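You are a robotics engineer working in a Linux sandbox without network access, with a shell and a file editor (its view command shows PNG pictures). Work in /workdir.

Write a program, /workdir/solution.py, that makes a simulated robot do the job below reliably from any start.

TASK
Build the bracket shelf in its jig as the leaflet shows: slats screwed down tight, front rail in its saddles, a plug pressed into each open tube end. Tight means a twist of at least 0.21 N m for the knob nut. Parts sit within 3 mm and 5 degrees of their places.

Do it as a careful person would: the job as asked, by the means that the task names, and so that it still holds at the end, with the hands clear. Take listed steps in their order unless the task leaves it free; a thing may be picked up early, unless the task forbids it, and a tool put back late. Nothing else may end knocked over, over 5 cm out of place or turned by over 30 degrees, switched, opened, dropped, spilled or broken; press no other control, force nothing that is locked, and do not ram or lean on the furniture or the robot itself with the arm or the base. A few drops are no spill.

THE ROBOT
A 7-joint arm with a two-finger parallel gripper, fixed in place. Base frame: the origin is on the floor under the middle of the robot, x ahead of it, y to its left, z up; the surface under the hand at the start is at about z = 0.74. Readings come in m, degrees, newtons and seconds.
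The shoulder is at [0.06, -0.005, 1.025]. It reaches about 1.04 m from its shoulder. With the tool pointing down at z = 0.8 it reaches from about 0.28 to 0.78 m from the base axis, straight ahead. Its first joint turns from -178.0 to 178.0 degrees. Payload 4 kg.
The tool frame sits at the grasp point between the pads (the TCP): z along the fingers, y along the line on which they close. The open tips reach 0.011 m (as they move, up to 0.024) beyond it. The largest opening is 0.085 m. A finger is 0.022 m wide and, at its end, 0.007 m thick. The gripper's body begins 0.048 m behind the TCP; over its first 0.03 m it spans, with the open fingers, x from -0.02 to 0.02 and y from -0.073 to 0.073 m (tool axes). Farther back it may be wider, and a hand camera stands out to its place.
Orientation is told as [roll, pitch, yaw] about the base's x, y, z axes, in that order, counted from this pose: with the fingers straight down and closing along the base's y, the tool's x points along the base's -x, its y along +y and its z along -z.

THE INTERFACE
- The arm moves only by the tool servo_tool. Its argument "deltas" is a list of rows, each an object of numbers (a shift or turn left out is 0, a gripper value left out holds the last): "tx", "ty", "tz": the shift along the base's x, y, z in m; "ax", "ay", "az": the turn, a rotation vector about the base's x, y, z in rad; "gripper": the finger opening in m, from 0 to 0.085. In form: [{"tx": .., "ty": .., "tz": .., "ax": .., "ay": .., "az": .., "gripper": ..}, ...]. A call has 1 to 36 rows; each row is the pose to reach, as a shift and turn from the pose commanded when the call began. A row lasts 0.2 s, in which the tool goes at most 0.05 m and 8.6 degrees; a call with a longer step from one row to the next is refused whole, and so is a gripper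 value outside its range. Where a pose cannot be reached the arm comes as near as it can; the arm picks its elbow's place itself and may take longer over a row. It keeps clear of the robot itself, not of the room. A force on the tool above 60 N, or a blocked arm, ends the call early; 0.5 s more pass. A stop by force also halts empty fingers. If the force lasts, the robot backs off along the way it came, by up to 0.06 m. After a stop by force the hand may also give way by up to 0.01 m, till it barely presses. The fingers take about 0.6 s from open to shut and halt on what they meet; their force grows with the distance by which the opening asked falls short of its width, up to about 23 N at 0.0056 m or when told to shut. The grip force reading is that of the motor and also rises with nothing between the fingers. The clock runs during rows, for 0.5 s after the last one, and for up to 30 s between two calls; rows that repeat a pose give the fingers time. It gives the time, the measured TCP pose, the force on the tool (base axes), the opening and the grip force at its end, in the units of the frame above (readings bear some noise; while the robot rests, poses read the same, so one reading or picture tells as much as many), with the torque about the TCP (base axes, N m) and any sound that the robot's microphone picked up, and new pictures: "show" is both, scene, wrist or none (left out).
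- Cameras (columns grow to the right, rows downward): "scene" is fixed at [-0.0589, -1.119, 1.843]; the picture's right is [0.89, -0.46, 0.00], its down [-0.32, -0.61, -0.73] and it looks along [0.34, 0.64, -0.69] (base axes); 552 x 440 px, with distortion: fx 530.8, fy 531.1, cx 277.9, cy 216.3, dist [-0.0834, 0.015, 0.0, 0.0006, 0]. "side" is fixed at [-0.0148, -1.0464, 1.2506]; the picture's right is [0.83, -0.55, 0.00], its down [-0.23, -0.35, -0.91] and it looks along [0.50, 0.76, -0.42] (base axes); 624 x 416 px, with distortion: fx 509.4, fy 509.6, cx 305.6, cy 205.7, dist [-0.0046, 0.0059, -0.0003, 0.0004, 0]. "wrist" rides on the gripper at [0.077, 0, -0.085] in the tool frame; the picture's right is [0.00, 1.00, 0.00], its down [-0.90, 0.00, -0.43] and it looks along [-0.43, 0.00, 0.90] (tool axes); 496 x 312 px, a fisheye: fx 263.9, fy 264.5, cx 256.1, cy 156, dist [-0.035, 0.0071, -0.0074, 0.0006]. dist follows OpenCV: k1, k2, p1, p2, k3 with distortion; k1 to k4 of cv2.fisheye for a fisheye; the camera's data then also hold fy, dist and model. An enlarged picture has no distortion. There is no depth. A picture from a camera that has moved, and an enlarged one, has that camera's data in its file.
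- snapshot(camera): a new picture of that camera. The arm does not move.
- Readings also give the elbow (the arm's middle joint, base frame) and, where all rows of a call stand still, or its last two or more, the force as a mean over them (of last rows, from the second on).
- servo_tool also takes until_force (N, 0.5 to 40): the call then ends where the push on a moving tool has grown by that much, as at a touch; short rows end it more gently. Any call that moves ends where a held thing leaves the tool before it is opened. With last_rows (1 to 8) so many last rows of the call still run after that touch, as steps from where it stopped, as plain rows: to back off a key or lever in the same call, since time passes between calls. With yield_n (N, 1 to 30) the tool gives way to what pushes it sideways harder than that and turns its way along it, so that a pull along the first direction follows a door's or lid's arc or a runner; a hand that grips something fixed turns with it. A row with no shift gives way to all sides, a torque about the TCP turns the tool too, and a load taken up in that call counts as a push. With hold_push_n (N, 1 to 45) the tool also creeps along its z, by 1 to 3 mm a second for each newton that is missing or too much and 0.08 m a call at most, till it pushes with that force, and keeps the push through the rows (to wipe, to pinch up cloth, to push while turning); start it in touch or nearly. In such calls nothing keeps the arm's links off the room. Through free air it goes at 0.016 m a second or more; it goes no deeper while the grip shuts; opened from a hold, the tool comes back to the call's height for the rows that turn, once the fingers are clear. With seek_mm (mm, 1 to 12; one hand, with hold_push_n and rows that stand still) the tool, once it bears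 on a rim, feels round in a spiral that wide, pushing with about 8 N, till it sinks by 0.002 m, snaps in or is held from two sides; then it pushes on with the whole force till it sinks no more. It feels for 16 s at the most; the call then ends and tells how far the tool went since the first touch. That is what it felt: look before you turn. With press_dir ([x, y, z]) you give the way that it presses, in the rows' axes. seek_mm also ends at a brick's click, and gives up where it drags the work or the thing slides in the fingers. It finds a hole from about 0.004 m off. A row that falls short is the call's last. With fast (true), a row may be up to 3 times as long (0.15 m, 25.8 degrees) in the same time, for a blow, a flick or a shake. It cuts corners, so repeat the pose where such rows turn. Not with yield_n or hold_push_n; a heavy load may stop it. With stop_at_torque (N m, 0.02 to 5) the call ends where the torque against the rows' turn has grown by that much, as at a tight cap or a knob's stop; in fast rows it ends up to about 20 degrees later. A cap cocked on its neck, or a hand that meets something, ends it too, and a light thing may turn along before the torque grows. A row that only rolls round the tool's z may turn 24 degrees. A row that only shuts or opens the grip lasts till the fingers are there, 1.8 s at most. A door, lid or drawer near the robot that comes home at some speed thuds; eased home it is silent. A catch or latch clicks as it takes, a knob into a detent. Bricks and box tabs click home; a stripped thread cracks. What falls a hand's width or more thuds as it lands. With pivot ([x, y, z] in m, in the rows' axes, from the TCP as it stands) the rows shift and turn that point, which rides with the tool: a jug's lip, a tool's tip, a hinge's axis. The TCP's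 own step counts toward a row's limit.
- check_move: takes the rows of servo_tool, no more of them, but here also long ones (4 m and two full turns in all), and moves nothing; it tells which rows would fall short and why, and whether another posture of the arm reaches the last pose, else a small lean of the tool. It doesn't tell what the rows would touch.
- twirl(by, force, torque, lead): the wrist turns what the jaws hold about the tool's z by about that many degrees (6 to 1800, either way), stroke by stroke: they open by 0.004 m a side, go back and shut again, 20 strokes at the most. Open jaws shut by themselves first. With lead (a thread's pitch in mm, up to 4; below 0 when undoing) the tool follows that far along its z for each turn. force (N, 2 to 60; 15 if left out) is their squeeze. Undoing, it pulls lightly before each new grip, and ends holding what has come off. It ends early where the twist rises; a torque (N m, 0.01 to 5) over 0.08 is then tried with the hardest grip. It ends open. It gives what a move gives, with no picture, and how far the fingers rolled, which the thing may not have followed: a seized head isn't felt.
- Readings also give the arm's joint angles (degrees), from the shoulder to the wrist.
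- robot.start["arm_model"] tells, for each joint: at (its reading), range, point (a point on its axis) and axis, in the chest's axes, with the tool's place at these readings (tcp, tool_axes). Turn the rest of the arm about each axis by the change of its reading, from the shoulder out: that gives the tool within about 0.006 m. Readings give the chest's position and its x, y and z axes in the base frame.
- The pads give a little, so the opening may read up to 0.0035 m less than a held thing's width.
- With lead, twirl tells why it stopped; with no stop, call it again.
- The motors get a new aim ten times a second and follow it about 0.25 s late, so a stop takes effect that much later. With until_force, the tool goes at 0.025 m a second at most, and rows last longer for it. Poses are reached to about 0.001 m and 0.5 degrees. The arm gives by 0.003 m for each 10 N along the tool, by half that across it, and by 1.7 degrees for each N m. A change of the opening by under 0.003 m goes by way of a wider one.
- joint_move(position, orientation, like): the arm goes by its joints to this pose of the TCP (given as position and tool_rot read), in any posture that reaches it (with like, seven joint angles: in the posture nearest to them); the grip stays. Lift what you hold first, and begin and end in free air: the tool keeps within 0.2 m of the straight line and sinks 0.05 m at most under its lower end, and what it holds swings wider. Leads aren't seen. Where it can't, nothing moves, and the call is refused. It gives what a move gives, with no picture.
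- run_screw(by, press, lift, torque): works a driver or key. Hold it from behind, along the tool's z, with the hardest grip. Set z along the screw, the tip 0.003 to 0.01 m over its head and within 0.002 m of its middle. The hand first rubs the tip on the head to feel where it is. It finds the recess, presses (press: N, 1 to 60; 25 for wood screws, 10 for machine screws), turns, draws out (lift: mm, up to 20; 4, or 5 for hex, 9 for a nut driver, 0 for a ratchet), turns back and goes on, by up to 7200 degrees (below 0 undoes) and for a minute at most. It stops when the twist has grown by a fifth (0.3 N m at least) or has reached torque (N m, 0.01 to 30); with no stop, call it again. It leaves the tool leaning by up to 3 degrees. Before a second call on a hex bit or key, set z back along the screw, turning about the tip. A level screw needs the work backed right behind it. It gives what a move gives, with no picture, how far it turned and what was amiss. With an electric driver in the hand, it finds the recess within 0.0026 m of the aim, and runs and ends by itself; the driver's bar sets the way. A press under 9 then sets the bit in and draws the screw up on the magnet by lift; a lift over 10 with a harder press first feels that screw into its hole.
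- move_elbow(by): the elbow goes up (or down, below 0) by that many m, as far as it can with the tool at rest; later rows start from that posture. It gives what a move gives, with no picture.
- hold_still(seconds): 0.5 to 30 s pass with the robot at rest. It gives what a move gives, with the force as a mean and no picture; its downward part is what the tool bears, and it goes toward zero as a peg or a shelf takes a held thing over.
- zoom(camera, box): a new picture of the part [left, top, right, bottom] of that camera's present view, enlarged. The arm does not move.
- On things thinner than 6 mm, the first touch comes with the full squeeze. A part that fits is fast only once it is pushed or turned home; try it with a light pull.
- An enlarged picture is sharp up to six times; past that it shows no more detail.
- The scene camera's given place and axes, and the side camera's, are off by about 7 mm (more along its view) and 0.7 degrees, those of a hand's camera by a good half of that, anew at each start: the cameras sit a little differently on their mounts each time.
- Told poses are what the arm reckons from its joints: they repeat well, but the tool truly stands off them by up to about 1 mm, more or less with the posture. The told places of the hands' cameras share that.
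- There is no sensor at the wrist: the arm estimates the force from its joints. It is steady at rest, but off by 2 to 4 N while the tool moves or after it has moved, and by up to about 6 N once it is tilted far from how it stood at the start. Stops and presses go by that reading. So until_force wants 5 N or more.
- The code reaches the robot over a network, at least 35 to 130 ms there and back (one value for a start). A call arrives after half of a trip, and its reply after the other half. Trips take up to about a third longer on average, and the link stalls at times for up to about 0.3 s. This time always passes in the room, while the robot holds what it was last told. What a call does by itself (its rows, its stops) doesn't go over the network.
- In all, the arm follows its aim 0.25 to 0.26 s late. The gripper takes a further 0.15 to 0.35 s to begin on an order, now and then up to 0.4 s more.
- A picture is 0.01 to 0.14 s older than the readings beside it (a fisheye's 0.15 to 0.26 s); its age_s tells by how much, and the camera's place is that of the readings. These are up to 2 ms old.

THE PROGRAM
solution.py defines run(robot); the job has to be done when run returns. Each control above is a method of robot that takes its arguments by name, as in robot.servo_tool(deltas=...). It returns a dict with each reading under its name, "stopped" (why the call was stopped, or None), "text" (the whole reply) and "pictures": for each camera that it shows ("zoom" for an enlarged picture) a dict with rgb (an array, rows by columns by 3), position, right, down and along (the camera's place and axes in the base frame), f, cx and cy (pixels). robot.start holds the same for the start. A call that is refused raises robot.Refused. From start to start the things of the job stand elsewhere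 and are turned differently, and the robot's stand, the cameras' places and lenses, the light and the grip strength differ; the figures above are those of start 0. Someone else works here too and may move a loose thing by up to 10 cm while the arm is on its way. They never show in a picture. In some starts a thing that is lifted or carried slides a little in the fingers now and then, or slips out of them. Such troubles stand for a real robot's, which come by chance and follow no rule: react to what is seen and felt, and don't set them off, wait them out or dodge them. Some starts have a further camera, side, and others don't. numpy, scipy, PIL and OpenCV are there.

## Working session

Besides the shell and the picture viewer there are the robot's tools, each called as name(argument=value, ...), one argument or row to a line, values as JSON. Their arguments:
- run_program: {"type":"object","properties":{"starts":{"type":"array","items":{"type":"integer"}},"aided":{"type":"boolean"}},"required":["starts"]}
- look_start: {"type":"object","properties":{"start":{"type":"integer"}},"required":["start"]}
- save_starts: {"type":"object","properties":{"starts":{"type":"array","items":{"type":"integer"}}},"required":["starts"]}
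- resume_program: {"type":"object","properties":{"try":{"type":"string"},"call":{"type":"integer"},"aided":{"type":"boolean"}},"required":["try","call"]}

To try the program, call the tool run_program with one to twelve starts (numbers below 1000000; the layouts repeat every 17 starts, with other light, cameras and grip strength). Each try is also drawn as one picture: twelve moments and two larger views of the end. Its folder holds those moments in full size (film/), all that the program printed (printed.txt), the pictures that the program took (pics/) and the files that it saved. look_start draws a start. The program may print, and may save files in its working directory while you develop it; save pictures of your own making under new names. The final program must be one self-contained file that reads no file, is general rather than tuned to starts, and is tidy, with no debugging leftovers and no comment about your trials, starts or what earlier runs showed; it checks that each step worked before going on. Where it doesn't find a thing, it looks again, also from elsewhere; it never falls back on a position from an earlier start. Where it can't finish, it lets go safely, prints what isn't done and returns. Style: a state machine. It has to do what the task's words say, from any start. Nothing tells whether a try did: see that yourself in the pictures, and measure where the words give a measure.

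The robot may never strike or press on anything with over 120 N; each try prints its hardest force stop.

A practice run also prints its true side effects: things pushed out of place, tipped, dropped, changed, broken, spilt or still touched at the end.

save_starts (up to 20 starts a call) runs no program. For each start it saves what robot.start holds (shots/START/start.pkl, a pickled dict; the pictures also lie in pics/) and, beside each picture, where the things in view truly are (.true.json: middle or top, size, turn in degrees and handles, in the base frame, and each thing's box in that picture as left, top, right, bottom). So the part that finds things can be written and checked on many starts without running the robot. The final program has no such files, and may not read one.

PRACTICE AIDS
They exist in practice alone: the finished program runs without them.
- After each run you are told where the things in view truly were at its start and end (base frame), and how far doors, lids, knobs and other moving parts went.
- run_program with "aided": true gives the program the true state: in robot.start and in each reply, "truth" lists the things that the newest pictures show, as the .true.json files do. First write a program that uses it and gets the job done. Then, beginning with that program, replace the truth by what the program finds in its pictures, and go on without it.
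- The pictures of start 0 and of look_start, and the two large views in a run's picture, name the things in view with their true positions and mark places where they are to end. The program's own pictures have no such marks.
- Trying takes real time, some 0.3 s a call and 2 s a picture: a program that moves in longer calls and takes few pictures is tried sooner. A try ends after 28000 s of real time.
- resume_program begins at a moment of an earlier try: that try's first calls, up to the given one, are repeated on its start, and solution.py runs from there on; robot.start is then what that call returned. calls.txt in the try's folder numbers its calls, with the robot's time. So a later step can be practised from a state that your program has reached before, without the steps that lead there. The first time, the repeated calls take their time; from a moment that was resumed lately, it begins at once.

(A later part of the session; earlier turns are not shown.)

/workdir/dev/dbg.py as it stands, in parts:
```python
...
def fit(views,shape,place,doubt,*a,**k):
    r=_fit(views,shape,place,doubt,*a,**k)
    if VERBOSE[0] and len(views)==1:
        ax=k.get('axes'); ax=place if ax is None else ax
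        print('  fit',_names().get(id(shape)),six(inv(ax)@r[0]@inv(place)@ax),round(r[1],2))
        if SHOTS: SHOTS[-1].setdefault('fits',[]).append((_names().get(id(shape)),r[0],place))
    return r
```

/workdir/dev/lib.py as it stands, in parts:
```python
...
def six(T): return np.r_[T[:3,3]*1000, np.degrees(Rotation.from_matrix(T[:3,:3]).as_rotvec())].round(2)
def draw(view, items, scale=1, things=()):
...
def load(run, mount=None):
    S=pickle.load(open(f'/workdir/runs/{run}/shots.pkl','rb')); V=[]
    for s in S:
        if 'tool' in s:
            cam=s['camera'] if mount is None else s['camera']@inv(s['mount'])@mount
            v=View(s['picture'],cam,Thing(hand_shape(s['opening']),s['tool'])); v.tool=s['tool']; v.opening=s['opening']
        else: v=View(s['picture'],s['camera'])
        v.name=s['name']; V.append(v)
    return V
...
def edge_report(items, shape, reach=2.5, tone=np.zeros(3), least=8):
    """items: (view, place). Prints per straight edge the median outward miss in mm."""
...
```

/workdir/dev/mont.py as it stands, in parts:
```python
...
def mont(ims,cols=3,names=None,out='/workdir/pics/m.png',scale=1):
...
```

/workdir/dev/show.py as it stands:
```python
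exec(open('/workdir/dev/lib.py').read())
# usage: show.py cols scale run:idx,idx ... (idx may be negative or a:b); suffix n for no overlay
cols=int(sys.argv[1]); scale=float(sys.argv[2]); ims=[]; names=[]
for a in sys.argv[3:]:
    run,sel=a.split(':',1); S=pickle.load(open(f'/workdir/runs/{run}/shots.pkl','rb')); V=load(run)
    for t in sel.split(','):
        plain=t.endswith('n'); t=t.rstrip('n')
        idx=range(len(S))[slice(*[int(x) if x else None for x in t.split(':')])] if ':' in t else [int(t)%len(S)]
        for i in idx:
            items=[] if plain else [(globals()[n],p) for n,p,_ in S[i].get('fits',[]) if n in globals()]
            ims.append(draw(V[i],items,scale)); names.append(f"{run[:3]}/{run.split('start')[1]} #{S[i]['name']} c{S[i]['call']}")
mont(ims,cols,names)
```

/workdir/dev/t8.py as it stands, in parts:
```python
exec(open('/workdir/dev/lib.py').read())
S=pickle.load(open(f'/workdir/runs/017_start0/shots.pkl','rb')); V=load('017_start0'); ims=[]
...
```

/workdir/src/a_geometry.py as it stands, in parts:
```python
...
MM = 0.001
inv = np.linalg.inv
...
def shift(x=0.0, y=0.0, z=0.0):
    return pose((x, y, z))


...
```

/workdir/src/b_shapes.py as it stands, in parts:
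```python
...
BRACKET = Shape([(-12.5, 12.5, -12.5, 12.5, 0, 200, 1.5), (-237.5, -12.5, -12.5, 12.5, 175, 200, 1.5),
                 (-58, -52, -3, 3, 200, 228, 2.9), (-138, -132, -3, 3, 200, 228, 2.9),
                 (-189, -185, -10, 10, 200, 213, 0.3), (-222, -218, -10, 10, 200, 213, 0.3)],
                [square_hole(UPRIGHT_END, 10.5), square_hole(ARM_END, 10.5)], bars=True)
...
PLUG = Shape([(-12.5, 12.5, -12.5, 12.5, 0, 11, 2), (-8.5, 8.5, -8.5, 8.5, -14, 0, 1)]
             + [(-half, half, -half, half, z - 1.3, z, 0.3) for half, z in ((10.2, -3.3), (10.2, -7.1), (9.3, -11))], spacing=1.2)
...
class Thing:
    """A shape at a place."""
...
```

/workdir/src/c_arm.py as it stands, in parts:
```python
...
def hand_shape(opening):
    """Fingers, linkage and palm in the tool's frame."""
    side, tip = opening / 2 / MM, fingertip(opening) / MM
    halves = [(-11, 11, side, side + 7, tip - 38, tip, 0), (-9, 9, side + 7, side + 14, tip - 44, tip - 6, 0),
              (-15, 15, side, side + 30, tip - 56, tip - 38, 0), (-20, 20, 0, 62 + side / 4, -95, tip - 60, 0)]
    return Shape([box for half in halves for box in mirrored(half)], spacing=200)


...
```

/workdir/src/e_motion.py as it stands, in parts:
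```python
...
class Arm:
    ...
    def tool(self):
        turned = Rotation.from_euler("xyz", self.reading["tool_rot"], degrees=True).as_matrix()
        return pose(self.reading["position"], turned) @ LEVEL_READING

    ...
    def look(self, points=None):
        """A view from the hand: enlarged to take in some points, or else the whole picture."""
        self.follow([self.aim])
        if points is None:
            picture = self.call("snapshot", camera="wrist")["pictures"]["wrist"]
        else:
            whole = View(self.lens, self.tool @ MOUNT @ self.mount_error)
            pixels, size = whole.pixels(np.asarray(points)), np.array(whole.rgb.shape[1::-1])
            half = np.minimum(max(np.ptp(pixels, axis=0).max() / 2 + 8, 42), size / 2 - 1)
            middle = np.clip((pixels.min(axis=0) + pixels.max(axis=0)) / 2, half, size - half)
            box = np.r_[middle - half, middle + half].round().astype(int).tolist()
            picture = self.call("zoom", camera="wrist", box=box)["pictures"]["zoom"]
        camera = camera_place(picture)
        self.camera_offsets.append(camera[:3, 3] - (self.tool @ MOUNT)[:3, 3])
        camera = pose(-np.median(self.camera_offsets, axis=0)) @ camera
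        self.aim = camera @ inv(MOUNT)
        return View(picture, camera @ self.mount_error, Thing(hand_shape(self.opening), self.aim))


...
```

run_program(
  starts=[2,3,4,5],
)

```text
start 2: the program ran to its end; ended at 402 s after 277 calls; force stops 0; side effects: shelf slat1 is still touched; picture: runs/035_start2/film.png
truly, at the start (base frame, m): shelf bracket middle [0.127, -0.634, 0.752], turned 135.0 degrees; shelf bracket middle [-0.008, -0.657, 0.752], turned -52.0 degrees; pine slat middle [0.417, -0.188, 0.747], turned -39.0 degrees; pine slat middle [0.55, -0.168, 0.747], turned -46.0 degrees; front rail middle [0.604, -0.084, 0.752], turned -44.0 degrees; knob nut middle [0.128, -0.343, 0.75], turned 138.0 degrees; knob nut middle [0.036, -0.435, 0.75], turned 53.0 degrees; knob nut middle [0.12, -0.284, 0.75], turned 131.0 degrees; knob nut middle [0.069, -0.729, 0.75], turned -127.0 degrees; tube plug middle [0.611, 0.062, 0.758], turned -135.0 degrees; tube plug middle [0.571, 0.023, 0.758], turned -135.0 degrees; tube plug middle [0.653, 0.02, 0.758], turned -135.0 degrees; tube plug middle [0.614, -0.02, 0.758], turned -135.0 degrees; tube plug middle [0.696, -0.023, 0.758], turned -135.0 degrees; tube plug middle [0.656, -0.062, 0.758], turned -135.0 degrees
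truly, at the end (base frame, m): shelf bracket middle [0.364, -0.281, 0.866], turned -135.0 degrees; shelf bracket middle [0.207, -0.437, 0.866], turned -135.0 degrees; pine slat middle [0.326, -0.4, 0.959], turned -135.0 degrees; pine slat middle [0.298, -0.372, 1.009], turned -135.0 degrees; front rail middle [0.604, -0.084, 0.752], turned -44.0 degrees; knob nut middle [0.128, -0.343, 0.75], turned 138.0 degrees; knob nut middle [0.036, -0.435, 0.75], turned 53.0 degrees; knob nut middle [0.12, -0.284, 0.75], turned 131.0 degrees; knob nut middle [0.069, -0.729, 0.75], turned -127.0 degrees; tube plug middle [0.287, -0.516, 0.951], turned 135.0 degrees; tube plug middle [0.443, -0.361, 0.951], turned 134.0 degrees; tube plug middle [0.12, -0.35, 0.939], turned 45.0 degrees; tube plug middle [0.276, -0.194, 0.939], turned 45.0 degrees; tube plug middle [0.696, -0.023, 0.758], turned -135.0 degrees; tube plug middle [0.656, -0.062, 0.758], turned -135.0 degrees
F=[-0.1 0.2 -0.6] w=54.8 
  [250] servo 1  t=372.1 p=[331.6 -451.2 1024.5] F=[-0.3 0.8 -1.0] w=54.8 
  fit SLAT [ 0.43  0.21  0.    0.09 -0.    0.1 ] 0.97
  [252] servo 1  t=372.9 p=[331.6 -451.2 1024.5] F=[0.0 0.7 -1.1] w=54.8 
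  fit SLAT [-0.22  0.11 -0.03  0.12  0.01  0.03] 1.0
  fit STUD [-0.56 -0.19  0.01  0.   -0.    0.  ] 0.71
  [254] servo 6  t=374.8 p=[302.9 -422.5 1006.5] F=[-0.6 0.9 -0.7] w=54.8 
  [255] servo 9 {'until_force': 8} t=377.4 p=[303.4 -422.3 974.9] F=[-0.2 0.2 1.4] w=54.8 stopped in row 9: the force on the tool changed by as much as was asked; the commanded pose now lies on the row's line, as far along as the tool got
  [256] servo 1  t=378.9 p=[303.3 -422.3 974.9] F=[-0.9 0.7 0.8] w=65.3 
  [257] servo 6  t=380.6 p=[303.7 -422.8 1055.2] F=[-0.6 0.8 -1.2] w=65.3 
  [258] servo 1  t=381.4 p=[303.4 -422.6 1054.5] F=[-1.4 0.5 0.0] w=65.3 
  fit SLAT [-0.37  0.65  0.2  -0.02  0.06 -0.03] 0.94
judge back slat 0.8 0.94
STATE 7c259 call 259 t 381.4
cpu 21 wall 510
  [260] servo 1  t=382.6 p=[303.4 -422.6 1054.6] F=[-1.1 0.6 0.1] w=65.3 
  [261] joint   t=384.9 p=[462.8 -342.6 1099.2] F=[0.3 -0.6 -0.6] w=65.3 
  [262] joint   t=387.1 p=[572.0 -192.0 842.7] F=[0.4 -0.1 0.2] w=65.3 
  [263] servo 1  t=387.8 p=[571.8 -192.3 843.0] F=[0.1 -0.5 0.3] w=65.3 
  fit SLAT [-0.47 -0.22  0.31 -0.    0.    0.09] 0.94
  [265] servo 2  t=388.8 p=[571.8 -192.4 797.8] F=[1.6 0.2 0.9] w=65.3 
  [266] servo 8 {'until_force': 10} t=391.0 p=[571.7 -192.4 762.8] F=[0.7 -0.3 1.0] w=65.3 
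  [267] servo 1  t=392.6 p=[571.8 -192.4 762.9] F=[-0.5 0.9 2.5] w=55.3 
  [268] servo 5  t=394.2 p=[571.4 -192.4 813.5] F=[0.1 0.9 -1.9] w=55.3 
  [269] joint   t=395.9 p=[606.0 -204.6 972.7] F=[-0.9 -0.1 -2.1] w=55.3 
  [270] joint   t=399.1 p=[266.3 -379.4 1148.5] F=[1.3 -0.5 -0.8] w=55.3 
  [271] joint   t=400.6 p=[275.3 -394.2 1024.5] F=[-0.4 0.4 -0.6] w=55.3 
  [272] servo 1  t=401.3 p=[275.4 -394.5 1024.1] F=[-0.5 0.7 -0.6] w=55.3 
  fit SLAT [ 0.13  0.17 -0.32  0.01 -0.02  0.4 ] 0.99
  [274] servo 1  t=402.2 p=[275.3 -394.5 1024.2] F=[0.3 0.5 -0.6] w=55.3 
  fit SLAT [-0.19  0.16 -0.07  0.02 -0.11  0.  ] 1.0
  fit STUD [-0.  0.  0. -0. -0.  0.] 0.0
front slat: the place for the slat is not where it should be
STATE r275 call 275 t 402.2
not done: front slat
not done: back left knob nut
not done: back right knob nut
not done: front left knob nut
not done: front right knob nut
not done: front rail
not done: plug in the rail's left end
not done: plug in the rail's right end

start 3: the program ran to its end; ended at 363 s after 234 calls; force stops 0; side effects: shelf plug5 is still touched; picture: runs/035_start3/film.png
truly, at the start (base frame, m): shelf bracket middle [0.242, -0.547, 0.752], turned 134.0 degrees; shelf bracket middle [0.105, -0.592, 0.752], turned 28.0 degrees; pine slat middle [0.577, -0.14, 0.747], turned -48.0 degrees; pine slat middle [0.65, -0.09, 0.747], turned -47.0 degrees; front rail middle [0.798, -0.07, 0.752], turned -47.0 degrees; knob nut middle [0.18, -0.36, 0.75], turned -120.0 degrees; knob nut middle [0.161, -0.531, 0.75], turned -120.0 degrees; knob nut middle [0.256, -0.261, 0.75], turned -88.0 degrees; knob nut middle [0.156, -0.613, 0.75], turned -122.0 degrees; tube plug middle [0.752, 0.133, 0.758], turned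 -135.0 degrees; tube plug middle [0.713, 0.093, 0.758], turned -135.0 degrees; tube plug middle [0.795, 0.09, 0.758], turned -135.0 degrees; tube plug middle [0.755, 0.051, 0.758], turned -135.0 degrees; tube plug middle [0.837, 0.048, 0.758], turned -135.0 degrees; tube plug middle [0.798, 0.008, 0.758], turned -135.0 degrees
truly, at the end (base frame, m): shelf bracket middle [0.505, -0.21, 0.866], turned -135.0 degrees; shelf bracket middle [0.349, -0.366, 0.866], turned -135.0 degrees; pine slat middle [0.577, -0.14, 0.747], turned -48.0 degrees; pine slat middle [0.65, -0.09, 0.747], turned -47.0 degrees; front rail middle [0.798, -0.07, 0.752], turned -47.0 degrees; knob nut middle [0.18, -0.36, 0.75], turned -120.0 degrees; knob nut middle [0.161, -0.531, 0.75], turned -120.0 degrees; knob nut middle [0.256, -0.261, 0.75], turned -88.0 degrees; knob nut middle [0.156, -0.613, 0.75], turned -122.0 degrees; tube plug middle [0.418, -0.123, 0.939], turned 45.0 degrees; tube plug middle [0.584, -0.29, 0.951], turned -135.0 degrees; tube plug middle [0.795, 0.09, 0.758], turned -135.0 degrees; tube plug middle [0.428, -0.445, 0.951], turned 135.0 degrees; tube plug middle [0.837, 0.048, 0.758], turned -135.0 degrees; tube plug middle [0.229, -0.246, 0.952], turned 45.0 degrees
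] F=[0.8 -0.1 -0.6] w=41.9 
  fit PLUG [ 0.07 -0.35 -0.36  0.    0.    0.77] 0.67
  [206] servo 1  t=313.8 p=[768.5 37.4 806.0] F=[0.8 -0.5 -0.2] w=41.9 
  [207] servo 7 {'until_force': 10} t=315.8 p=[787.1 18.7 783.5] F=[0.6 -0.3 0.1] w=41.9 
  [208] servo 1  t=317.3 p=[787.0 18.6 783.4] F=[0.6 -0.6 0.4] w=25.0 
  [209] servo 5  t=318.9 p=[786.7 18.2 833.9] F=[1.4 0.5 -1.7] w=25.0 
  [210] joint   t=325.9 p=[799.2 22.7 1157.5] F=[2.4 0.9 -0.9] w=25.0 
  [211] joint   t=329.0 p=[530.8 -402.2 1045.5] F=[0.3 -1.3 1.4] w=25.0 
  [212] joint   t=332.2 p=[271.9 -511.9 1062.7] F=[0.5 0.0 -0.5] w=25.0 
  [213] joint   t=334.1 p=[264.9 -474.0 821.2] F=[-0.1 -0.8 1.8] w=25.0 
  [214] servo 5  t=335.7 p=[265.0 -474.3 786.8] F=[-1.7 0.5 2.0] w=25.0 
  [215] servo 5 {'until_force': 6} t=337.2 p=[265.2 -474.3 771.1] F=[-1.5 0.3 4.5] w=25.0 
  [216] servo 1  t=338.4 p=[265.5 -474.3 769.1] F=[-2.2 -0.5 0.8] w=40.6 
  [217] servo 4  t=339.7 p=[249.2 -490.7 813.2] F=[0.1 -0.3 1.1] w=40.6 
  [218] servo 1  t=341.3 p=[249.1 -490.8 812.9] F=[0.5 -0.6 0.8] w=41.6 
  [219] joint   t=343.4 p=[255.9 -489.1 870.8] F=[-0.1 -0.5 -0.8] w=41.6 
  [220] joint   t=345.5 p=[280.6 -459.3 817.4] F=[-0.8 -1.2 1.5] w=41.6 
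  [221] servo 1  t=346.2 p=[280.4 -459.4 817.5] F=[-0.6 -0.9 1.3] w=41.6 
  fit PLUG [ 0.03  0.17 -0.24 -0.   -0.    0.28] 0.64
  [223] servo 1  t=347.1 p=[278.6 -461.2 801.7] F=[0.6 0.6 0.8] w=41.6 
  [224] servo 8 {'until_force': 10} t=349.2 p=[272.5 -466.3 767.5] F=[1.9 0.3 0.3] w=41.6 
  [225] servo 1  t=350.9 p=[272.5 -466.3 767.7] F=[2.1 -0.2 0.1] w=25.0 
  [226] servo 5  t=352.4 p=[272.7 -466.7 817.3] F=[0.1 -0.4 0.5] w=25.0 
  [227] joint   t=354.3 p=[290.3 -500.2 965.7] F=[1.8 -0.8 0.5] w=25.0 
  [228] joint   t=357.1 p=[247.6 -376.8 1022.8] F=[-0.5 -0.8 -0.5] w=25.0 
  [229] joint   t=360.6 p=[232.3 -232.4 990.8] F=[-0.3 -0.4 1.9] w=25.0 
  [230] joint   t=361.9 p=[219.5 -235.9 964.6] F=[0.1 -0.3 0.1] w=25.0 
  [231] servo 1  t=362.7 p=[219.7 -235.8 964.7] F=[-0.3 -0.6 -0.1] w=25.0 
  fit PLUG [-1.29  0.39  1.21 -0.05  1.23 -0.1 ] 0.95
  fit BRACKET [-0. -0. -0.  0. -0. -0.] 0.0
plug in the right arm: the place for the plug is not where it should be
STATE r232 call 232 t 362.7
not done: plug in the right arm
not done: back slat
not done: front slat
not done: back left knob nut
not done: back right knob nut
not done: front left knob nut
not done: front right knob nut
not done: front rail
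not done: plug in the rail's left end
not done: plug in the rail's right end

start 4: the program ran to its end; ended at 275 s after 189 calls; force stops 0; side effects: shelf plug3 is still touched; picture: runs/035_start4/film.png
truly, at the start (base frame, m): shelf bracket middle [0.162, -0.613, 0.752], turned 140.0 degrees; shelf bracket middle [0.042, -0.637, 0.752], turned -50.0 degrees; pine slat middle [0.561, -0.266, 0.747], turned -41.0 degrees; pine slat middle [0.622, -0.208, 0.747], turned -44.0 degrees; front rail middle [0.704, -0.136, 0.752], turned -37.0 degrees; knob nut middle [0.119, -0.402, 0.75], turned -74.0 degrees; knob nut middle [0.138, -0.638, 0.75], turned -142.0 degrees; knob nut middle [0.031, -0.654, 0.75], turned -145.0 degrees; knob nut middle [0.096, -0.538, 0.75], turned -112.0 degrees; tube plug middle [0.682, 0.062, 0.758], turned -135.0 degrees; tube plug middle [0.642, 0.022, 0.758], turned -135.0 degrees; tube plug middle [0.724, 0.02, 0.758], turned -135.0 degrees; tube plug middle [0.684, -0.02, 0.758], turned -135.0 degrees; tube plug middle [0.766, -0.023, 0.758], turned -135.0 degrees; tube plug middle [0.727, -0.062, 0.758], turned -135.0 degrees
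truly, at the end (base frame, m): shelf bracket middle [0.433, -0.281, 0.866], turned -135.0 degrees; shelf bracket middle [0.278, -0.436, 0.866], turned -135.0 degrees; pine slat middle [0.561, -0.266, 0.747], turned -41.0 degrees; pine slat middle [0.622, -0.208, 0.747], turned -44.0 degrees; front rail middle [0.704, -0.136, 0.752], turned -37.0 degrees; knob nut middle [0.119, -0.402, 0.75], turned -74.0 degrees; knob nut middle [0.138, -0.638, 0.75], turned -142.0 degrees; knob nut middle [0.031, -0.654, 0.75], turned -145.0 degrees; knob nut middle [0.096, -0.538, 0.75], turned -112.0 degrees; tube plug middle [0.357, -0.516, 0.951], turned 135.0 degrees; tube plug middle [0.513, -0.36, 0.951], turned -135.0 degrees; tube plug middle [0.724, 0.02, 0.758], turned -135.0 degrees; tube plug middle [0.315, -0.162, 0.952], turned -132.0 degrees; tube plug middle [0.766, -0.023, 0.758], turned -135.0 degrees; tube plug middle [0.727, -0.062, 0.758], turned -135.0 degrees

  fit PLUG [-0.75  0.24 -0.44 -0.    0.   -0.04] 0.87
  [161] servo 1  t=229.8 p=[655.1 -48.9 807.0] F=[-3.2 -4.1 0.4] w=42.2 
  [162] servo 8 {'until_force': 10} t=232.0 p=[674.5 -29.8 784.4] F=[-3.1 -6.1 -1.1] w=42.2 
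  [163] servo 1  t=233.7 p=[674.4 -30.1 784.7] F=[-3.0 -5.8 -0.8] w=24.7 
  [164] servo 5  t=235.3 p=[673.6 -29.8 834.7] F=[-2.7 -4.0 0.1] w=24.7 
  [165] joint   t=237.9 p=[693.0 -38.2 916.8] F=[-4.4 -4.6 0.4] w=24.7 
  [166] joint   t=241.0 p=[551.9 15.9 815.7] F=[-0.5 -3.2 -0.3] w=24.7 
  [167] joint   t=243.8 p=[530.3 33.7 869.1] F=[-0.5 -2.7 -1.8] w=24.7 
  [168] joint   t=245.0 p=[512.9 15.3 821.8] F=[-0.8 -2.5 -0.4] w=24.7 
  [169] servo 5  t=246.6 p=[513.2 15.0 787.1] F=[-1.8 -1.3 -1.1] w=24.7 
  [170] servo 5 {'until_force': 6} t=248.2 p=[513.2 15.7 771.6] F=[-2.5 -0.7 3.7] w=24.7 
  [171] servo 1  t=249.8 p=[513.1 15.6 771.7] F=[-1.0 -0.9 -1.7] w=41.0 
  [172] servo 4  t=251.2 p=[496.8 31.1 814.1] F=[-1.4 -1.5 -3.1] w=41.0 
  [173] servo 1  t=252.7 p=[496.9 31.1 813.9] F=[-1.4 -1.7 -3.8] w=42.2 
  [174] joint   t=255.0 p=[533.6 17.9 845.3] F=[0.4 -0.7 -2.7] w=42.2 
  [175] joint   t=257.1 p=[528.9 -0.2 817.7] F=[-1.4 -2.8 -1.1] w=42.2 
  [176] servo 1  t=257.9 p=[528.6 0.2 817.6] F=[-1.6 -2.1 -0.5] w=42.2 
  fit PLUG [ 0.15  0.78 -0.24  0.    0.    0.41] 0.73
  [178] servo 1  t=258.9 p=[526.6 2.4 803.0] F=[0.0 0.4 -1.5] w=42.2 
  [179] servo 8 {'until_force': 10} t=261.1 p=[520.7 7.6 767.7] F=[-1.3 0.1 -1.3] w=42.2 
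  [180] servo 1  t=262.9 p=[520.9 7.8 768.0] F=[-1.4 -1.8 -1.9] w=25.1 
  [181] servo 5  t=264.5 p=[520.7 7.4 818.3] F=[-2.3 -0.8 -1.9] w=25.1 
  [182] joint   t=266.7 p=[559.9 3.9 952.9] F=[-2.2 -0.9 -0.9] w=25.1 
  [183] joint   t=269.4 p=[440.8 -101.7 1006.9] F=[-1.4 -1.2 -0.7] w=25.1 
  [184] joint   t=271.9 p=[303.7 -162.4 1003.1] F=[-0.8 -2.1 -3.1] w=25.1 
  [185] joint   t=273.4 p=[304.8 -151.4 964.7] F=[-0.1 -1.4 -2.2] w=25.1 
  [186] servo 1  t=274.2 p=[304.8 -151.4 964.8] F=[-0.5 -1.6 -2.7] w=25.1 
  fit PLUG [-0.56  0.4   0.27 -0.06  0.67  0.28] 0.84
  fit BRACKET [-0. -0.  0. -0. -0.  0.] 0.0
plug in the left arm: the place for the plug is not where it should be
STATE r187 call 187 t 274.2
not done: plug in the left arm
not done: plug in the right arm
not done: back slat
not done: front slat
not done: back left knob nut
not done: back right knob nut
not done: front left knob nut
not done: front right knob nut
not done: front rail
not done: plug in the rail's left end
not done: plug in the rail's right end

start 5: the program ran to its end; ended at 363 s after 228 calls; force stops 0; side effects: shelf plug5 is still touched; picture: runs/035_start5/film.png
truly, at the start (base frame, m): shelf bracket middle [0.48, -0.255, 0.752], turned -175.0 degrees; shelf bracket middle [0.452, -0.386, 0.752], turned 70.0 degrees; pine slat middle [0.415, 0.273, 0.747], turned -1.0 degrees; pine slat middle [0.376, 0.362, 0.747], turned 1.0 degrees; front rail middle [0.463, 0.455, 0.752], turned 3.0 degrees; knob nut middle [0.243, -0.075, 0.75], turned 68.0 degrees; knob nut middle [0.468, -0.247, 0.75], turned -81.0 degrees; knob nut middle [0.387, -0.258, 0.75], turned -93.0 degrees; knob nut middle [0.27, -0.233, 0.75], turned 101.0 degrees; tube plug middle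 [0.338, 0.576, 0.758], turned -90.0 degrees; tube plug middle [0.338, 0.52, 0.758], turned -90.0 degrees; tube plug middle [0.398, 0.576, 0.758], turned -90.0 degrees; tube plug middle [0.398, 0.52, 0.758], turned -90.0 degrees; tube plug middle [0.458, 0.576, 0.758], turned -90.0 degrees; tube plug middle [0.458, 0.52, 0.758], turned -90.0 degrees
truly, at the end (base frame, m): shelf bracket middle [0.406, 0.158, 0.866], turned -90.0 degrees; shelf bracket middle [0.405, -0.062, 0.866], turned -90.0 degrees; pine slat middle [0.415, 0.273, 0.747], turned -1.0 degrees; pine slat middle [0.376, 0.362, 0.747], turned 1.0 degrees; front rail middle [0.463, 0.455, 0.752], turned 3.0 degrees; knob nut middle [0.243, -0.075, 0.75], turned 68.0 degrees; knob nut middle [0.468, -0.247, 0.75], turned -81.0 degrees; knob nut middle [0.387, -0.258, 0.75], turned -93.0 degrees; knob nut middle [0.27, -0.233, 0.75], turned 101.0 degrees; tube plug middle [0.282, 0.159, 0.939], turned 90.0 degrees; tube plug middle [0.518, 0.158, 0.951], turned -91.0 degrees; tube plug middle [0.398, 0.576, 0.758], turned -90.0 degrees; tube plug middle [0.518, -0.061, 0.951], turned 180.0 degrees; tube plug middle [0.458, 0.576, 0.758], turned -90.0 degrees; tube plug middle [0.236, -0.062, 0.953], turned -65.0 degrees
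.5 468.1 816.7] F=[1.0 -3.7 -1.9] w=42.0 
  [199] servo 1  t=313.3 p=[458.8 467.8 817.1] F=[-0.1 -3.7 -2.0] w=42.0 
  fit PLUG [-0.82  0.09 -0.38  0.   -0.   -0.01] 0.81
  [201] servo 1  t=314.3 p=[458.1 478.4 806.8] F=[0.9 -4.0 -0.7] w=42.0 
  [202] servo 7 {'until_force': 10} t=316.4 p=[457.9 505.9 784.2] F=[0.3 -1.9 -1.0] w=42.0 
  [203] servo 1  t=318.3 p=[457.9 505.5 783.9] F=[0.5 -2.7 -1.1] w=24.8 
  [204] servo 5  t=320.0 p=[457.6 505.1 833.9] F=[0.1 -0.8 -1.7] w=24.8 
  [205] joint   t=323.4 p=[474.6 517.0 921.9] F=[1.2 -3.4 -2.3] w=24.8 
  [206] joint   t=327.3 p=[449.7 506.8 863.9] F=[0.7 -1.9 -0.7] w=24.8 
  [207] joint   t=331.2 p=[648.4 403.5 917.0] F=[2.3 -0.8 -2.1] w=24.8 
  [208] joint   t=332.5 p=[633.6 387.8 821.1] F=[1.9 -0.1 -0.8] w=24.8 
  [209] servo 5  t=334.2 p=[633.1 387.7 786.3] F=[2.2 0.9 -1.8] w=24.8 
  [210] servo 5 {'until_force': 6} t=335.8 p=[633.2 388.1 771.9] F=[1.8 -0.6 3.0] w=24.8 
  [211] servo 1  t=337.5 p=[633.1 388.1 772.0] F=[2.9 0.1 -0.9] w=40.8 
  [212] servo 4  t=338.9 p=[616.3 405.0 813.1] F=[2.6 0.0 -1.6] w=40.8 
  [213] servo 1  t=340.4 p=[616.7 404.6 813.0] F=[3.0 -0.3 0.1] w=42.0 
  [214] joint   t=342.5 p=[647.4 394.4 894.7] F=[1.6 0.4 -2.5] w=42.0 
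  [215] joint   t=344.3 p=[649.1 372.3 816.9] F=[1.5 -0.9 -1.4] w=42.0 
  [216] servo 1  t=345.2 p=[648.9 372.5 816.8] F=[2.1 0.4 -3.0] w=42.0 
  fit PLUG [0.33 0.8  0.09 0.   0.   0.3 ] 0.58
  [218] servo 1  t=346.2 p=[646.2 375.1 802.7] F=[1.4 -1.3 -1.0] w=42.0 
  [219] servo 8 {'until_force': 10} t=348.5 p=[640.5 380.1 767.6] F=[3.5 -0.7 -1.3] w=42.0 
  [220] servo 1  t=349.7 p=[641.0 380.7 767.6] F=[3.1 -0.6 -1.6] w=24.8 
  [221] servo 5  t=351.4 p=[640.4 380.1 818.4] F=[4.8 -1.5 -2.2] w=24.8 
  [222] joint   t=356.8 p=[607.0 121.4 1106.0] F=[2.3 -2.1 -1.5] w=24.8 
  [223] joint   t=359.6 p=[362.7 -19.0 1158.9] F=[3.7 0.3 -2.5] w=24.8 
  [224] joint   t=362.0 p=[221.7 -61.8 965.0] F=[2.1 -1.1 -0.5] w=24.8 
  [225] servo 1  t=362.9 p=[221.8 -61.8 965.0] F=[1.5 -0.1 -0.9] w=24.8 
  fit PLUG [ 0.18  0.6  -0.88 -0.01 -0.34  0.6 ] 0.87
  fit BRACKET [ 0.  0.  0.  0. -0.  0.] 0.0
plug in the right arm: the place for the plug is not where it should be
STATE r226 call 226 t 362.9
not done: plug in the right arm
not done: back slat
not done: front slat
not done: back left knob nut
not done: back right knob nut
not done: front left knob nut
not done: front right knob nut
not done: front rail
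not done: plug in the rail's left end
not done: plug in the rail's right end
```

```bash
cd /workdir; python3 dev/show.py 4 0.8 035_start2:-2,-3,-6 035_start3:-2,-6 035_start4:-2 035_start5:-2,-6; grep -h judge runs/035*/printed.txt | tr '\n' ';'; grep -h "fit BRACKET\|cpu" runs/035_start2/printed.txt
```

```text
judge left bracket 1.6 0.9;judge right bracket 1.5 0.9;judge plug in the left upright 1.3 0.95;judge plug in the right upright 0.7 0.97;judge plug in the left arm 1.2 1.0;judge plug in the right arm 0.6 1.0;judge back slat 0.8 0.94;judge left bracket 2.0 0.95;judge right bracket 1.7 0.9;judge plug in the left upright 1.3 0.95;judge plug in the right upright 1.7 0.94;judge plug in the left arm 0.7 0.95;judge left bracket 1.6 0.96;judge right bracket 1.4 0.94;judge plug in the left upright 0.7 0.94;judge plug in the right upright 0.6 0.95;judge left bracket 2.1 0.89;judge right bracket 1.8 0.89;judge plug in the left upright 1.7 0.94;judge plug in the right upright 1.8 0.95;judge plug in the left arm 1.2 0.99;cpu 7 wall 54
  fit BRACKET [ 0.35 -0.26  0.08 -0.   -0.   -0.  ] 0.67
  fit BRACKET [-0.1   0.14  2.64  0.44 -2.35  0.1 ] 0.9
  fit BRACKET [-0.78  0.23 -0.32 -0.27  0.43 -0.91] 0.9
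  fit BRACKET [ 0.28  0.03  0.16 -0.01  0.44  0.3 ] 0.97
  fit BRACKET [-1.37  1.25 -0.3   0.3   0.09  0.19] 0.9
cpu 8 wall 123
  fit BRACKET [ 0.26  0.53 -0.16 -0.   -0.   -0.03] 0.72
  fit BRACKET [ 0.01  0.23  0.59  0.37 -0.95 -0.06] 0.92
  fit BRACKET [-0.59 -0.72 -0.28  0.03  0.13 -0.53] 0.88
  fit BRACKET [ 0.32 -0.05  0.17 -0.03  0.25  0.29] 0.98
  fit BRACKET [-1.46  0.72 -0.33  0.42  0.13  0.08] 0.9
cpu 9 wall 205
  fit BRACKET [-1.46 -0.04 -0.27  0.   -0.    0.  ] 0.99
cpu 10 wall 239
  fit BRACKET [-0.93  0.48 -0.29  0.   -0.    0.  ] 1.0
cpu 11 wall 279
  fit BRACKET [ 0.03  0.37  0.    0.   -0.    0.  ] 0.83
cpu 15 wall 373
  fit BRACKET [ 0.37 -0.37  0.    0.   -0.    0.  ] 0.92
cpu 20 wall 459
cpu 21 wall 510
```

View /workdir/pics/m.png

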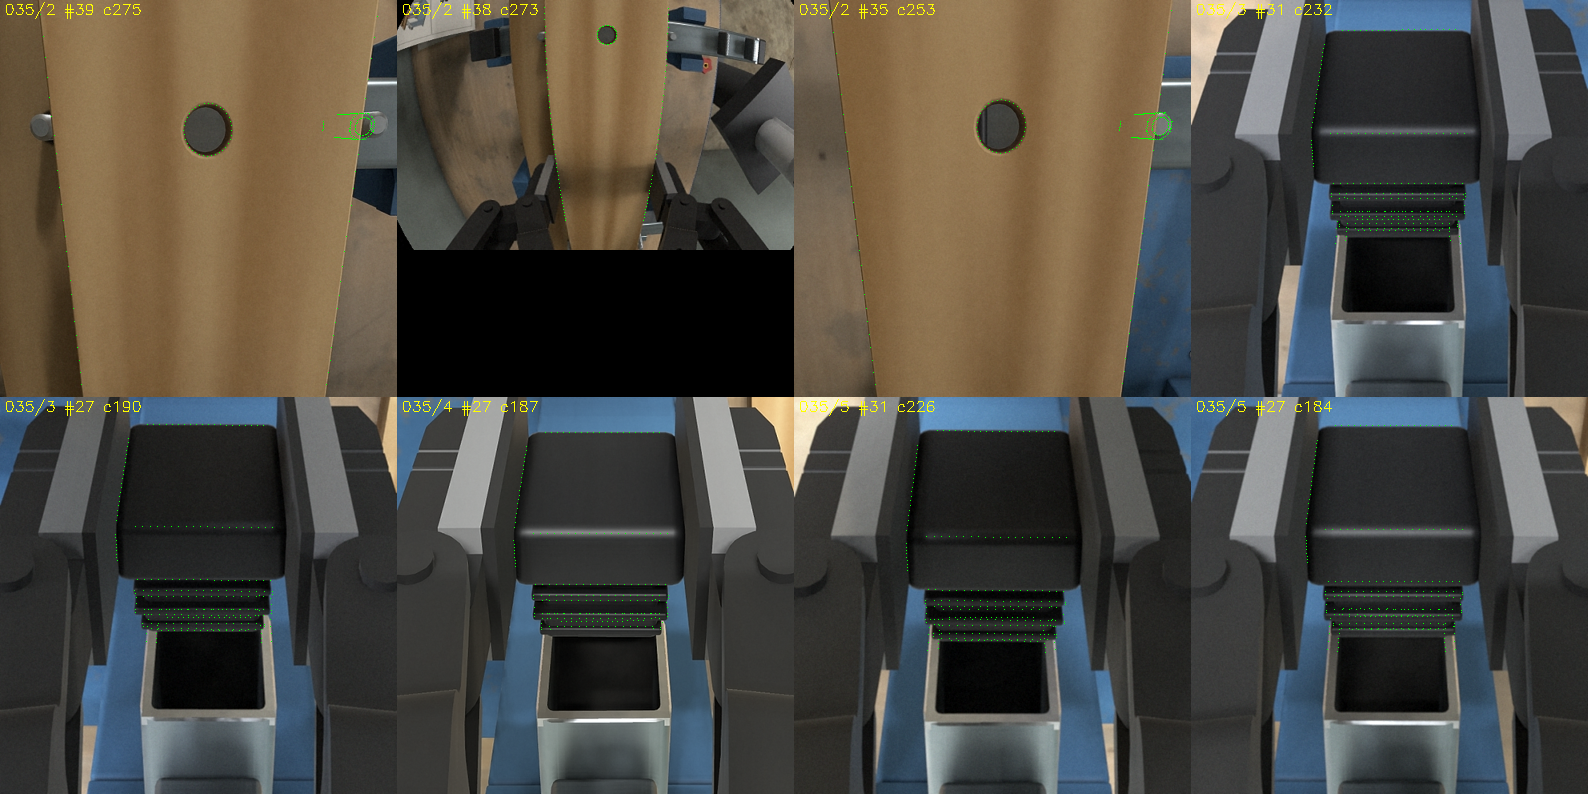

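```bash
cd /workdir; for k in 2 3 4 5; do echo == $k; grep -h -B6 -A1 "snap" runs/035_start$k/printed.txt | cut -c1-150 | sed 's/the commanded.*//; s/stopped in row.*/STOP/' | grep -v "servo 1  t\|^--" ; done | head -120
```

```text
== 2
  [122] joint   t=175.7 p=[425.6 -344.8 1006.6] F=[-0.1 1.5 0.7] w=25.3 
  fit PLUG [ 0.99  0.53 -0.38  0.03  0.21 -0.06] 0.9
  fit BRACKET [-1.46 -0.04 -0.27  0.   -0.    0.  ] 0.99
  [126] servo 2  t=178.2 p=[442.2 -359.8 995.2] F=[-1.9 0.6 0.7] w=25.3 
  [127] servo 7 {'until_force': 6} t=180.5 p=[442.4 -359.8 977.0] F=[-0.8 0.0 -0.1] w=24.8 heard: snap | STOP
  fit PLUG [ 0.67  0.45 -0.24  0.05 -0.06 -0.58] 0.97
  fit BRACKET [-0.93  0.48 -0.29  0.   -0.    0.  ] 1.0
  [146] servo 2  t=204.5 p=[287.7 -515.2 995.7] F=[-0.3 -0.7 0.7] w=25.3 
  [147] servo 7 {'until_force': 6} t=206.4 p=[287.6 -515.5 978.4] F=[-0.8 0.5 3.8] w=25.3 
  [148] servo 2  t=207.4 p=[287.3 -515.8 977.5] F=[-2.3 2.3 7.9] w=25.3 heard: snap
  fit PLUG [-1.34  0.5   1.18 -0.04  1.56 -0.09] 0.89
  fit BRACKET [ 0.03  0.37  0.    0.   -0.    0.  ] 0.83
  [187] servo 3  t=269.3 p=[252.0 -169.8 953.7] F=[-1.2 0.6 0.4] w=24.8 
  [188] servo 7 {'until_force': 6} t=271.2 p=[265.1 -182.9 953.2] F=[-1.1 0.9 -0.2] w=24.8 
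  [189] servo 2  t=272.2 p=[266.6 -184.0 952.6] F=[-5.7 4.8 2.4] w=24.8 heard: snap
  fit PLUG [-0.96  0.54  1.28 -0.05  0.27  0.15] 0.86
  fit BRACKET [ 0.37 -0.37  0.    0.   -0.    0.  ] 0.92
  [228] servo 2  t=334.6 p=[96.0 -326.7 955.1] F=[-0.9 -1.1 1.1] w=24.8 
  [229] servo 7 {'until_force': 6} t=336.6 p=[109.2 -339.9 955.0] F=[-1.9 1.6 -1.3] w=24.8 
  [230] servo 2  t=337.6 p=[110.0 -340.5 954.6] F=[-7.7 7.4 1.5] w=24.8 heard: snap
== 3
  [127] joint   t=190.9 p=[565.8 -308.3 1006.4] F=[0.5 -0.6 1.2] w=25.0 
  fit PLUG [ 0.05  0.33 -0.3   0.08  0.06 -0.32] 0.9
  fit BRACKET [-0.73 -1.2  -0.53  0.   -0.   -0.  ] 0.99
  [131] servo 2  t=193.6 p=[583.0 -290.0 994.2] F=[-0.9 -1.7 2.1] w=25.0 
  [132] servo 7 {'until_force': 6} t=195.5 p=[582.9 -290.2 976.7] F=[-0.7 -0.2 3.4] w=25.0 heard: snap
  fit PLUG [ 0.24  0.45 -0.57  0.09  0.5  -0.07] 0.88
  fit BRACKET [-1.61 -0.23 -0.35  0.   -0.   -0.  ] 0.95
  [152] servo 3  t=220.7 p=[428.5 -444.7 993.0] F=[-0.2 -0.4 1.7] w=25.0 
  [153] servo 2  t=221.7 p=[428.2 -443.9 994.2] F=[-0.5 -0.3 0.5] w=25.0 
  [154] servo 7 {'until_force': 6} t=223.6 p=[428.0 -444.6 976.6] F=[-0.4 -0.2 3.6] w=25.0 heard: snap
  [188] joint   t=290.3 p=[374.8 -80.4 964.8] F=[0.9 -0.8 0.1] w=25.0 
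  fit PLUG [-0.    0.63 -0.07  0.03 -0.49  0.53] 0.89
  fit BRACKET [ 0.17  0.48  0.    0.   -0.   -0.  ] 1.0
  [192] servo 2  t=292.8 p=[394.7 -100.6 952.8] F=[-0.8 -0.7 1.1] w=25.0 
  [193] servo 7 {'until_force': 6} t=295.1 p=[407.5 -113.1 952.9] F=[-0.3 -1.8 -0.2] w=25.0 heard: snap | STOP
== 4
  [122] joint   t=181.7 p=[496.6 -378.0 1006.7] F=[0.2 -1.0 -0.8] w=25.1 
  fit PLUG [ 0.11  0.39  0.02  0.09  0.16 -0.43] 0.95
  fit BRACKET [-0.57 -0.56 -0.63 -0.    0.    0.  ] 0.99
  [126] servo 2  t=184.7 p=[512.2 -360.1 994.1] F=[-1.8 -1.8 -2.4] w=25.1 
  [127] servo 7 {'until_force': 6} t=186.7 p=[513.3 -360.0 976.7] F=[-2.2 -2.9 1.3] w=25.1 heard: snap
  fit PLUG [ 2.16  0.33  0.24  0.    0.55 -0.5 ] 0.92
  fit BRACKET [-0.56 -0.52 -0.22 -0.    0.    0.  ] 0.96
  [146] servo 2  t=210.8 p=[356.0 -516.7 995.3] F=[0.1 -2.6 -1.0] w=25.1 
  [147] servo 2  t=211.8 p=[356.2 -517.8 995.2] F=[0.4 -1.8 -0.6] w=25.1 
  [148] servo 7 {'until_force': 6} t=213.8 p=[356.0 -517.3 977.9] F=[-3.8 0.5 2.1] w=25.1 heard: snap
== 5
  [123] joint   t=191.1 p=[493.3 157.9 1006.3] F=[2.1 -0.5 -0.7] w=25.2 
  fit PLUG [ 0.49  0.36 -0.24  0.01  0.31  0.11] 0.82
  fit BRACKET [-1.9  -0.12 -0.27  0.   -0.    0.  ] 0.96
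  [127] servo 3  t=195.7 p=[516.5 158.5 993.7] F=[3.6 -0.3 -0.7] w=25.2 
  [128] servo 7 {'until_force': 6} t=197.7 p=[516.3 158.5 976.5] F=[1.9 -0.8 3.0] w=25.2 heard: snap
  [143] joint   t=218.7 p=[517.4 -37.3 1006.6] F=[3.4 -0.3 -1.4] w=24.8 
  fit PLUG [ 0.58  0.38  0.92  0.04  0.04 -0.28] 0.88
  fit BRACKET [-0.91  0.64 -0.75  0.   -0.    0.  ] 1.0
  [147] servo 3  t=221.8 p=[517.6 -60.7 995.2] F=[2.3 -1.0 -0.5] w=24.8 
  [148] servo 7 {'until_force': 6} t=224.1 p=[517.4 -61.3 978.2] F=[3.3 -1.4 -1.4] w=24.8 heard: snap | STOP
  fit PLUG [-1.05  0.38  1.32 -0.07  0.51 -0.03] 0.83
  fit BRACKET [ 0.29  0.5   0.    0.   -0.    0.  ] 0.83
  [186] servo 2  t=290.8 p=[248.4 157.7 954.6] F=[2.0 -1.7 -2.0] w=24.8 
  [187] servo 7 {'until_force': 6} t=292.6 p=[255.0 157.7 954.9] F=[1.1 -0.7 0.6] w=24.8 STOP
  [188] servo 10 {'hold_push_n': 12 'seek_mm': 3 'press_dir': [0.9999997270470853 -0.0006679315127805724 -0.00031586903886183474]} t=297.0 p=[269.3 15
```

```bash
cd /workdir; python3 - <<'EOF'
p='src/c_arm.py'; s=open(p).read()
s=s.replace("(-20, 20, 0, 62 + side / 4, -95, tip - 60, 0)]","(-20, 20, side, 62 + side / 4, -48, tip - 60, 0),\n              (-20, 20, 0, 62 + side / 4, -95, -48, 0)]")
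open(p,'w').write(s)
p='src/e_motion.py'; s=open(p).read()
s=s.replace("Thing(hand_shape(self.opening), self.aim))","Thing(hand_shape(self.opening + 2 * MM), self.aim))")
open(p,'w').write(s)
p='dev/lib.py'; s=open(p).read()
s=s.replace("hand_shape(s['opening'])","hand_shape(s['opening']+0.002)")
open(p,'w').write(s)
EOF
cat > /tmp/a.py <<'EOF'
exec(open('/workdir/dev/lib.py').read())
items=[];ims=[]
for k in (2,3,4,5):
    run=f'035_start{k}'; S=pickle.load(open(f'/workdir/runs/{run}/shots.pkl','rb')); V=load(run)
    for s,v in zip(S,V):
        f=s.get('fits',[])
        if len(f)>=2 and f[0][0]=='PLUG' and f[-1][0]=='BRACKET' and abs(f[0][1][2,2])<0.5:
            exp=f[0][2]; pads=v.tool@shift(z=0.015)
            P,ag,_=fit([v],PLUG,exp,(1.5,.5,1,.5,1,1),(3,2,1,.7),axes=pads)
            B0=f[-1][2]; B,agb,_=fit([v],BRACKET,B0,(2,2,.7,0,0,0),(4,3,1.5,.7),things=[Thing(PLUG,P)])
            print(k,s['name'],six(inv(pads)@P@inv(exp)@pads),round(ag,2),six(inv(B0)@B)[:3],round(agb,2))
            items.append((v,P)); ims.append(draw(v,[(PLUG,P),(BRACKET,B)],2)[40:900,250:750])
edge_report(items,PLUG,reach=1.0)
mont(ims[:4],4)
EOF
python3 /tmp/a.py
```

```text
2 27 [-1.77  0.37  1.62  0.02  1.61  0.06] 0.9 [1.36 0.38 1.06] 0.91
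2 31 [-1.75  0.37  1.99  0.01  0.28  0.06] 0.94 [ 0.8  -0.37 -0.02] 0.98
3 27 [-0.23  0.03  0.14 -0.02 -0.38 -0.31] 0.84 [ 0.25  0.48 -0.28] 1.0
3 31 [-1.81  0.18  1.75 -0.01  1.3  -0.07] 0.91 [ 0.38  0.21 -0.27] 0.99
4 27 [-1.3   0.2   1.7  -0.1   0.54 -0.12] 0.88 [0.7  0.45 0.85] 0.93
5 27 [-1.39  0.29  1.65 -0.03  0.47 -0.12] 0.83 [1.72 0.47 0.86] 0.95
5 31 [-1.02  0.22  0.21 -0.06 -0.74  0.02] 0.88 [ 0.78  0.1  -0.24] 1.0
      -   -10.2    -7.1         0:+0.42 1:+0.45 5:+0.44 6:+0.10
      -   -12.5    11.0         0:-0.12 1:-0.13 2:-0.57 3:-0.14 4:-0.07 5:-0.07 6:-0.22
      -    10.2    -7.1         2:+0.06 3:+0.56 4:+0.32 5:+0.33 6:+0.11
      -    12.5    11.0         0:-0.06 1:-0.08 2:-0.26 3:-0.10 4:-0.04 5:-0.07 6:-0.08
  -12.5       -    11.0         0:-0.02 1:-0.08 2:+0.11 3:-0.01 4:-0.20 5:-0.11 6:+0.55
   10.2       -    -4.6         0:-0.80 1:-0.55 2:-0.08 3:-0.81 4:-0.52 5:-0.49 6:-0.16
   10.2       -    -8.4         0:-0.42 1:-0.26 2:+0.95 3:-0.42 4:-0.23 5:-0.21 6:+0.80
   10.2   -10.2       -         0:+0.30 1:+0.26 2:-0.12 3:+0.27 4:+0.34 5:+0.33 6:+0.06
   10.2    10.2       -         0:+0.35 1:+0.32 2:+0.05 3:+0.37 4:+0.13 5:+0.20 6:+0.07
   12.5       -     0.0         0:+0.18 1:+0.53 2:-0.00 3:+0.15 4:+0.58 5:+0.78 6:-0.00
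   12.5   -12.5       -         0:-0.10 1:-0.07 2:-0.61 3:-0.14 4:+0.04 5:+0.01 6:-0.29
   12.5    12.5       -         0:-0.08 1:-0.05 2:-0.32 3:-0.12 4:+0.00 5:-0.00 6:-0.16
    8.5       -   -14.0         0:-0.23 1:-0.22 2:+0.21 3:-0.24 4:-0.28 5:-0.19 6:+0.13
    9.3       -   -12.3         0:-0.02 1:+0.05 2:+0.47 3:+0.04 4:-0.00 5:+0.02 6:+0.38
    9.3    -9.3       -         0:+0.37 1:+0.34 2:+0.02 3:+0.34 4:+0.34 5:+0.39 6:+0.17
    9.3     9.3       -         0:+0.37 1:+0.31 2:+0.17 3:+0.36 4:+0.21 5:+0.22 6:+0.18
```

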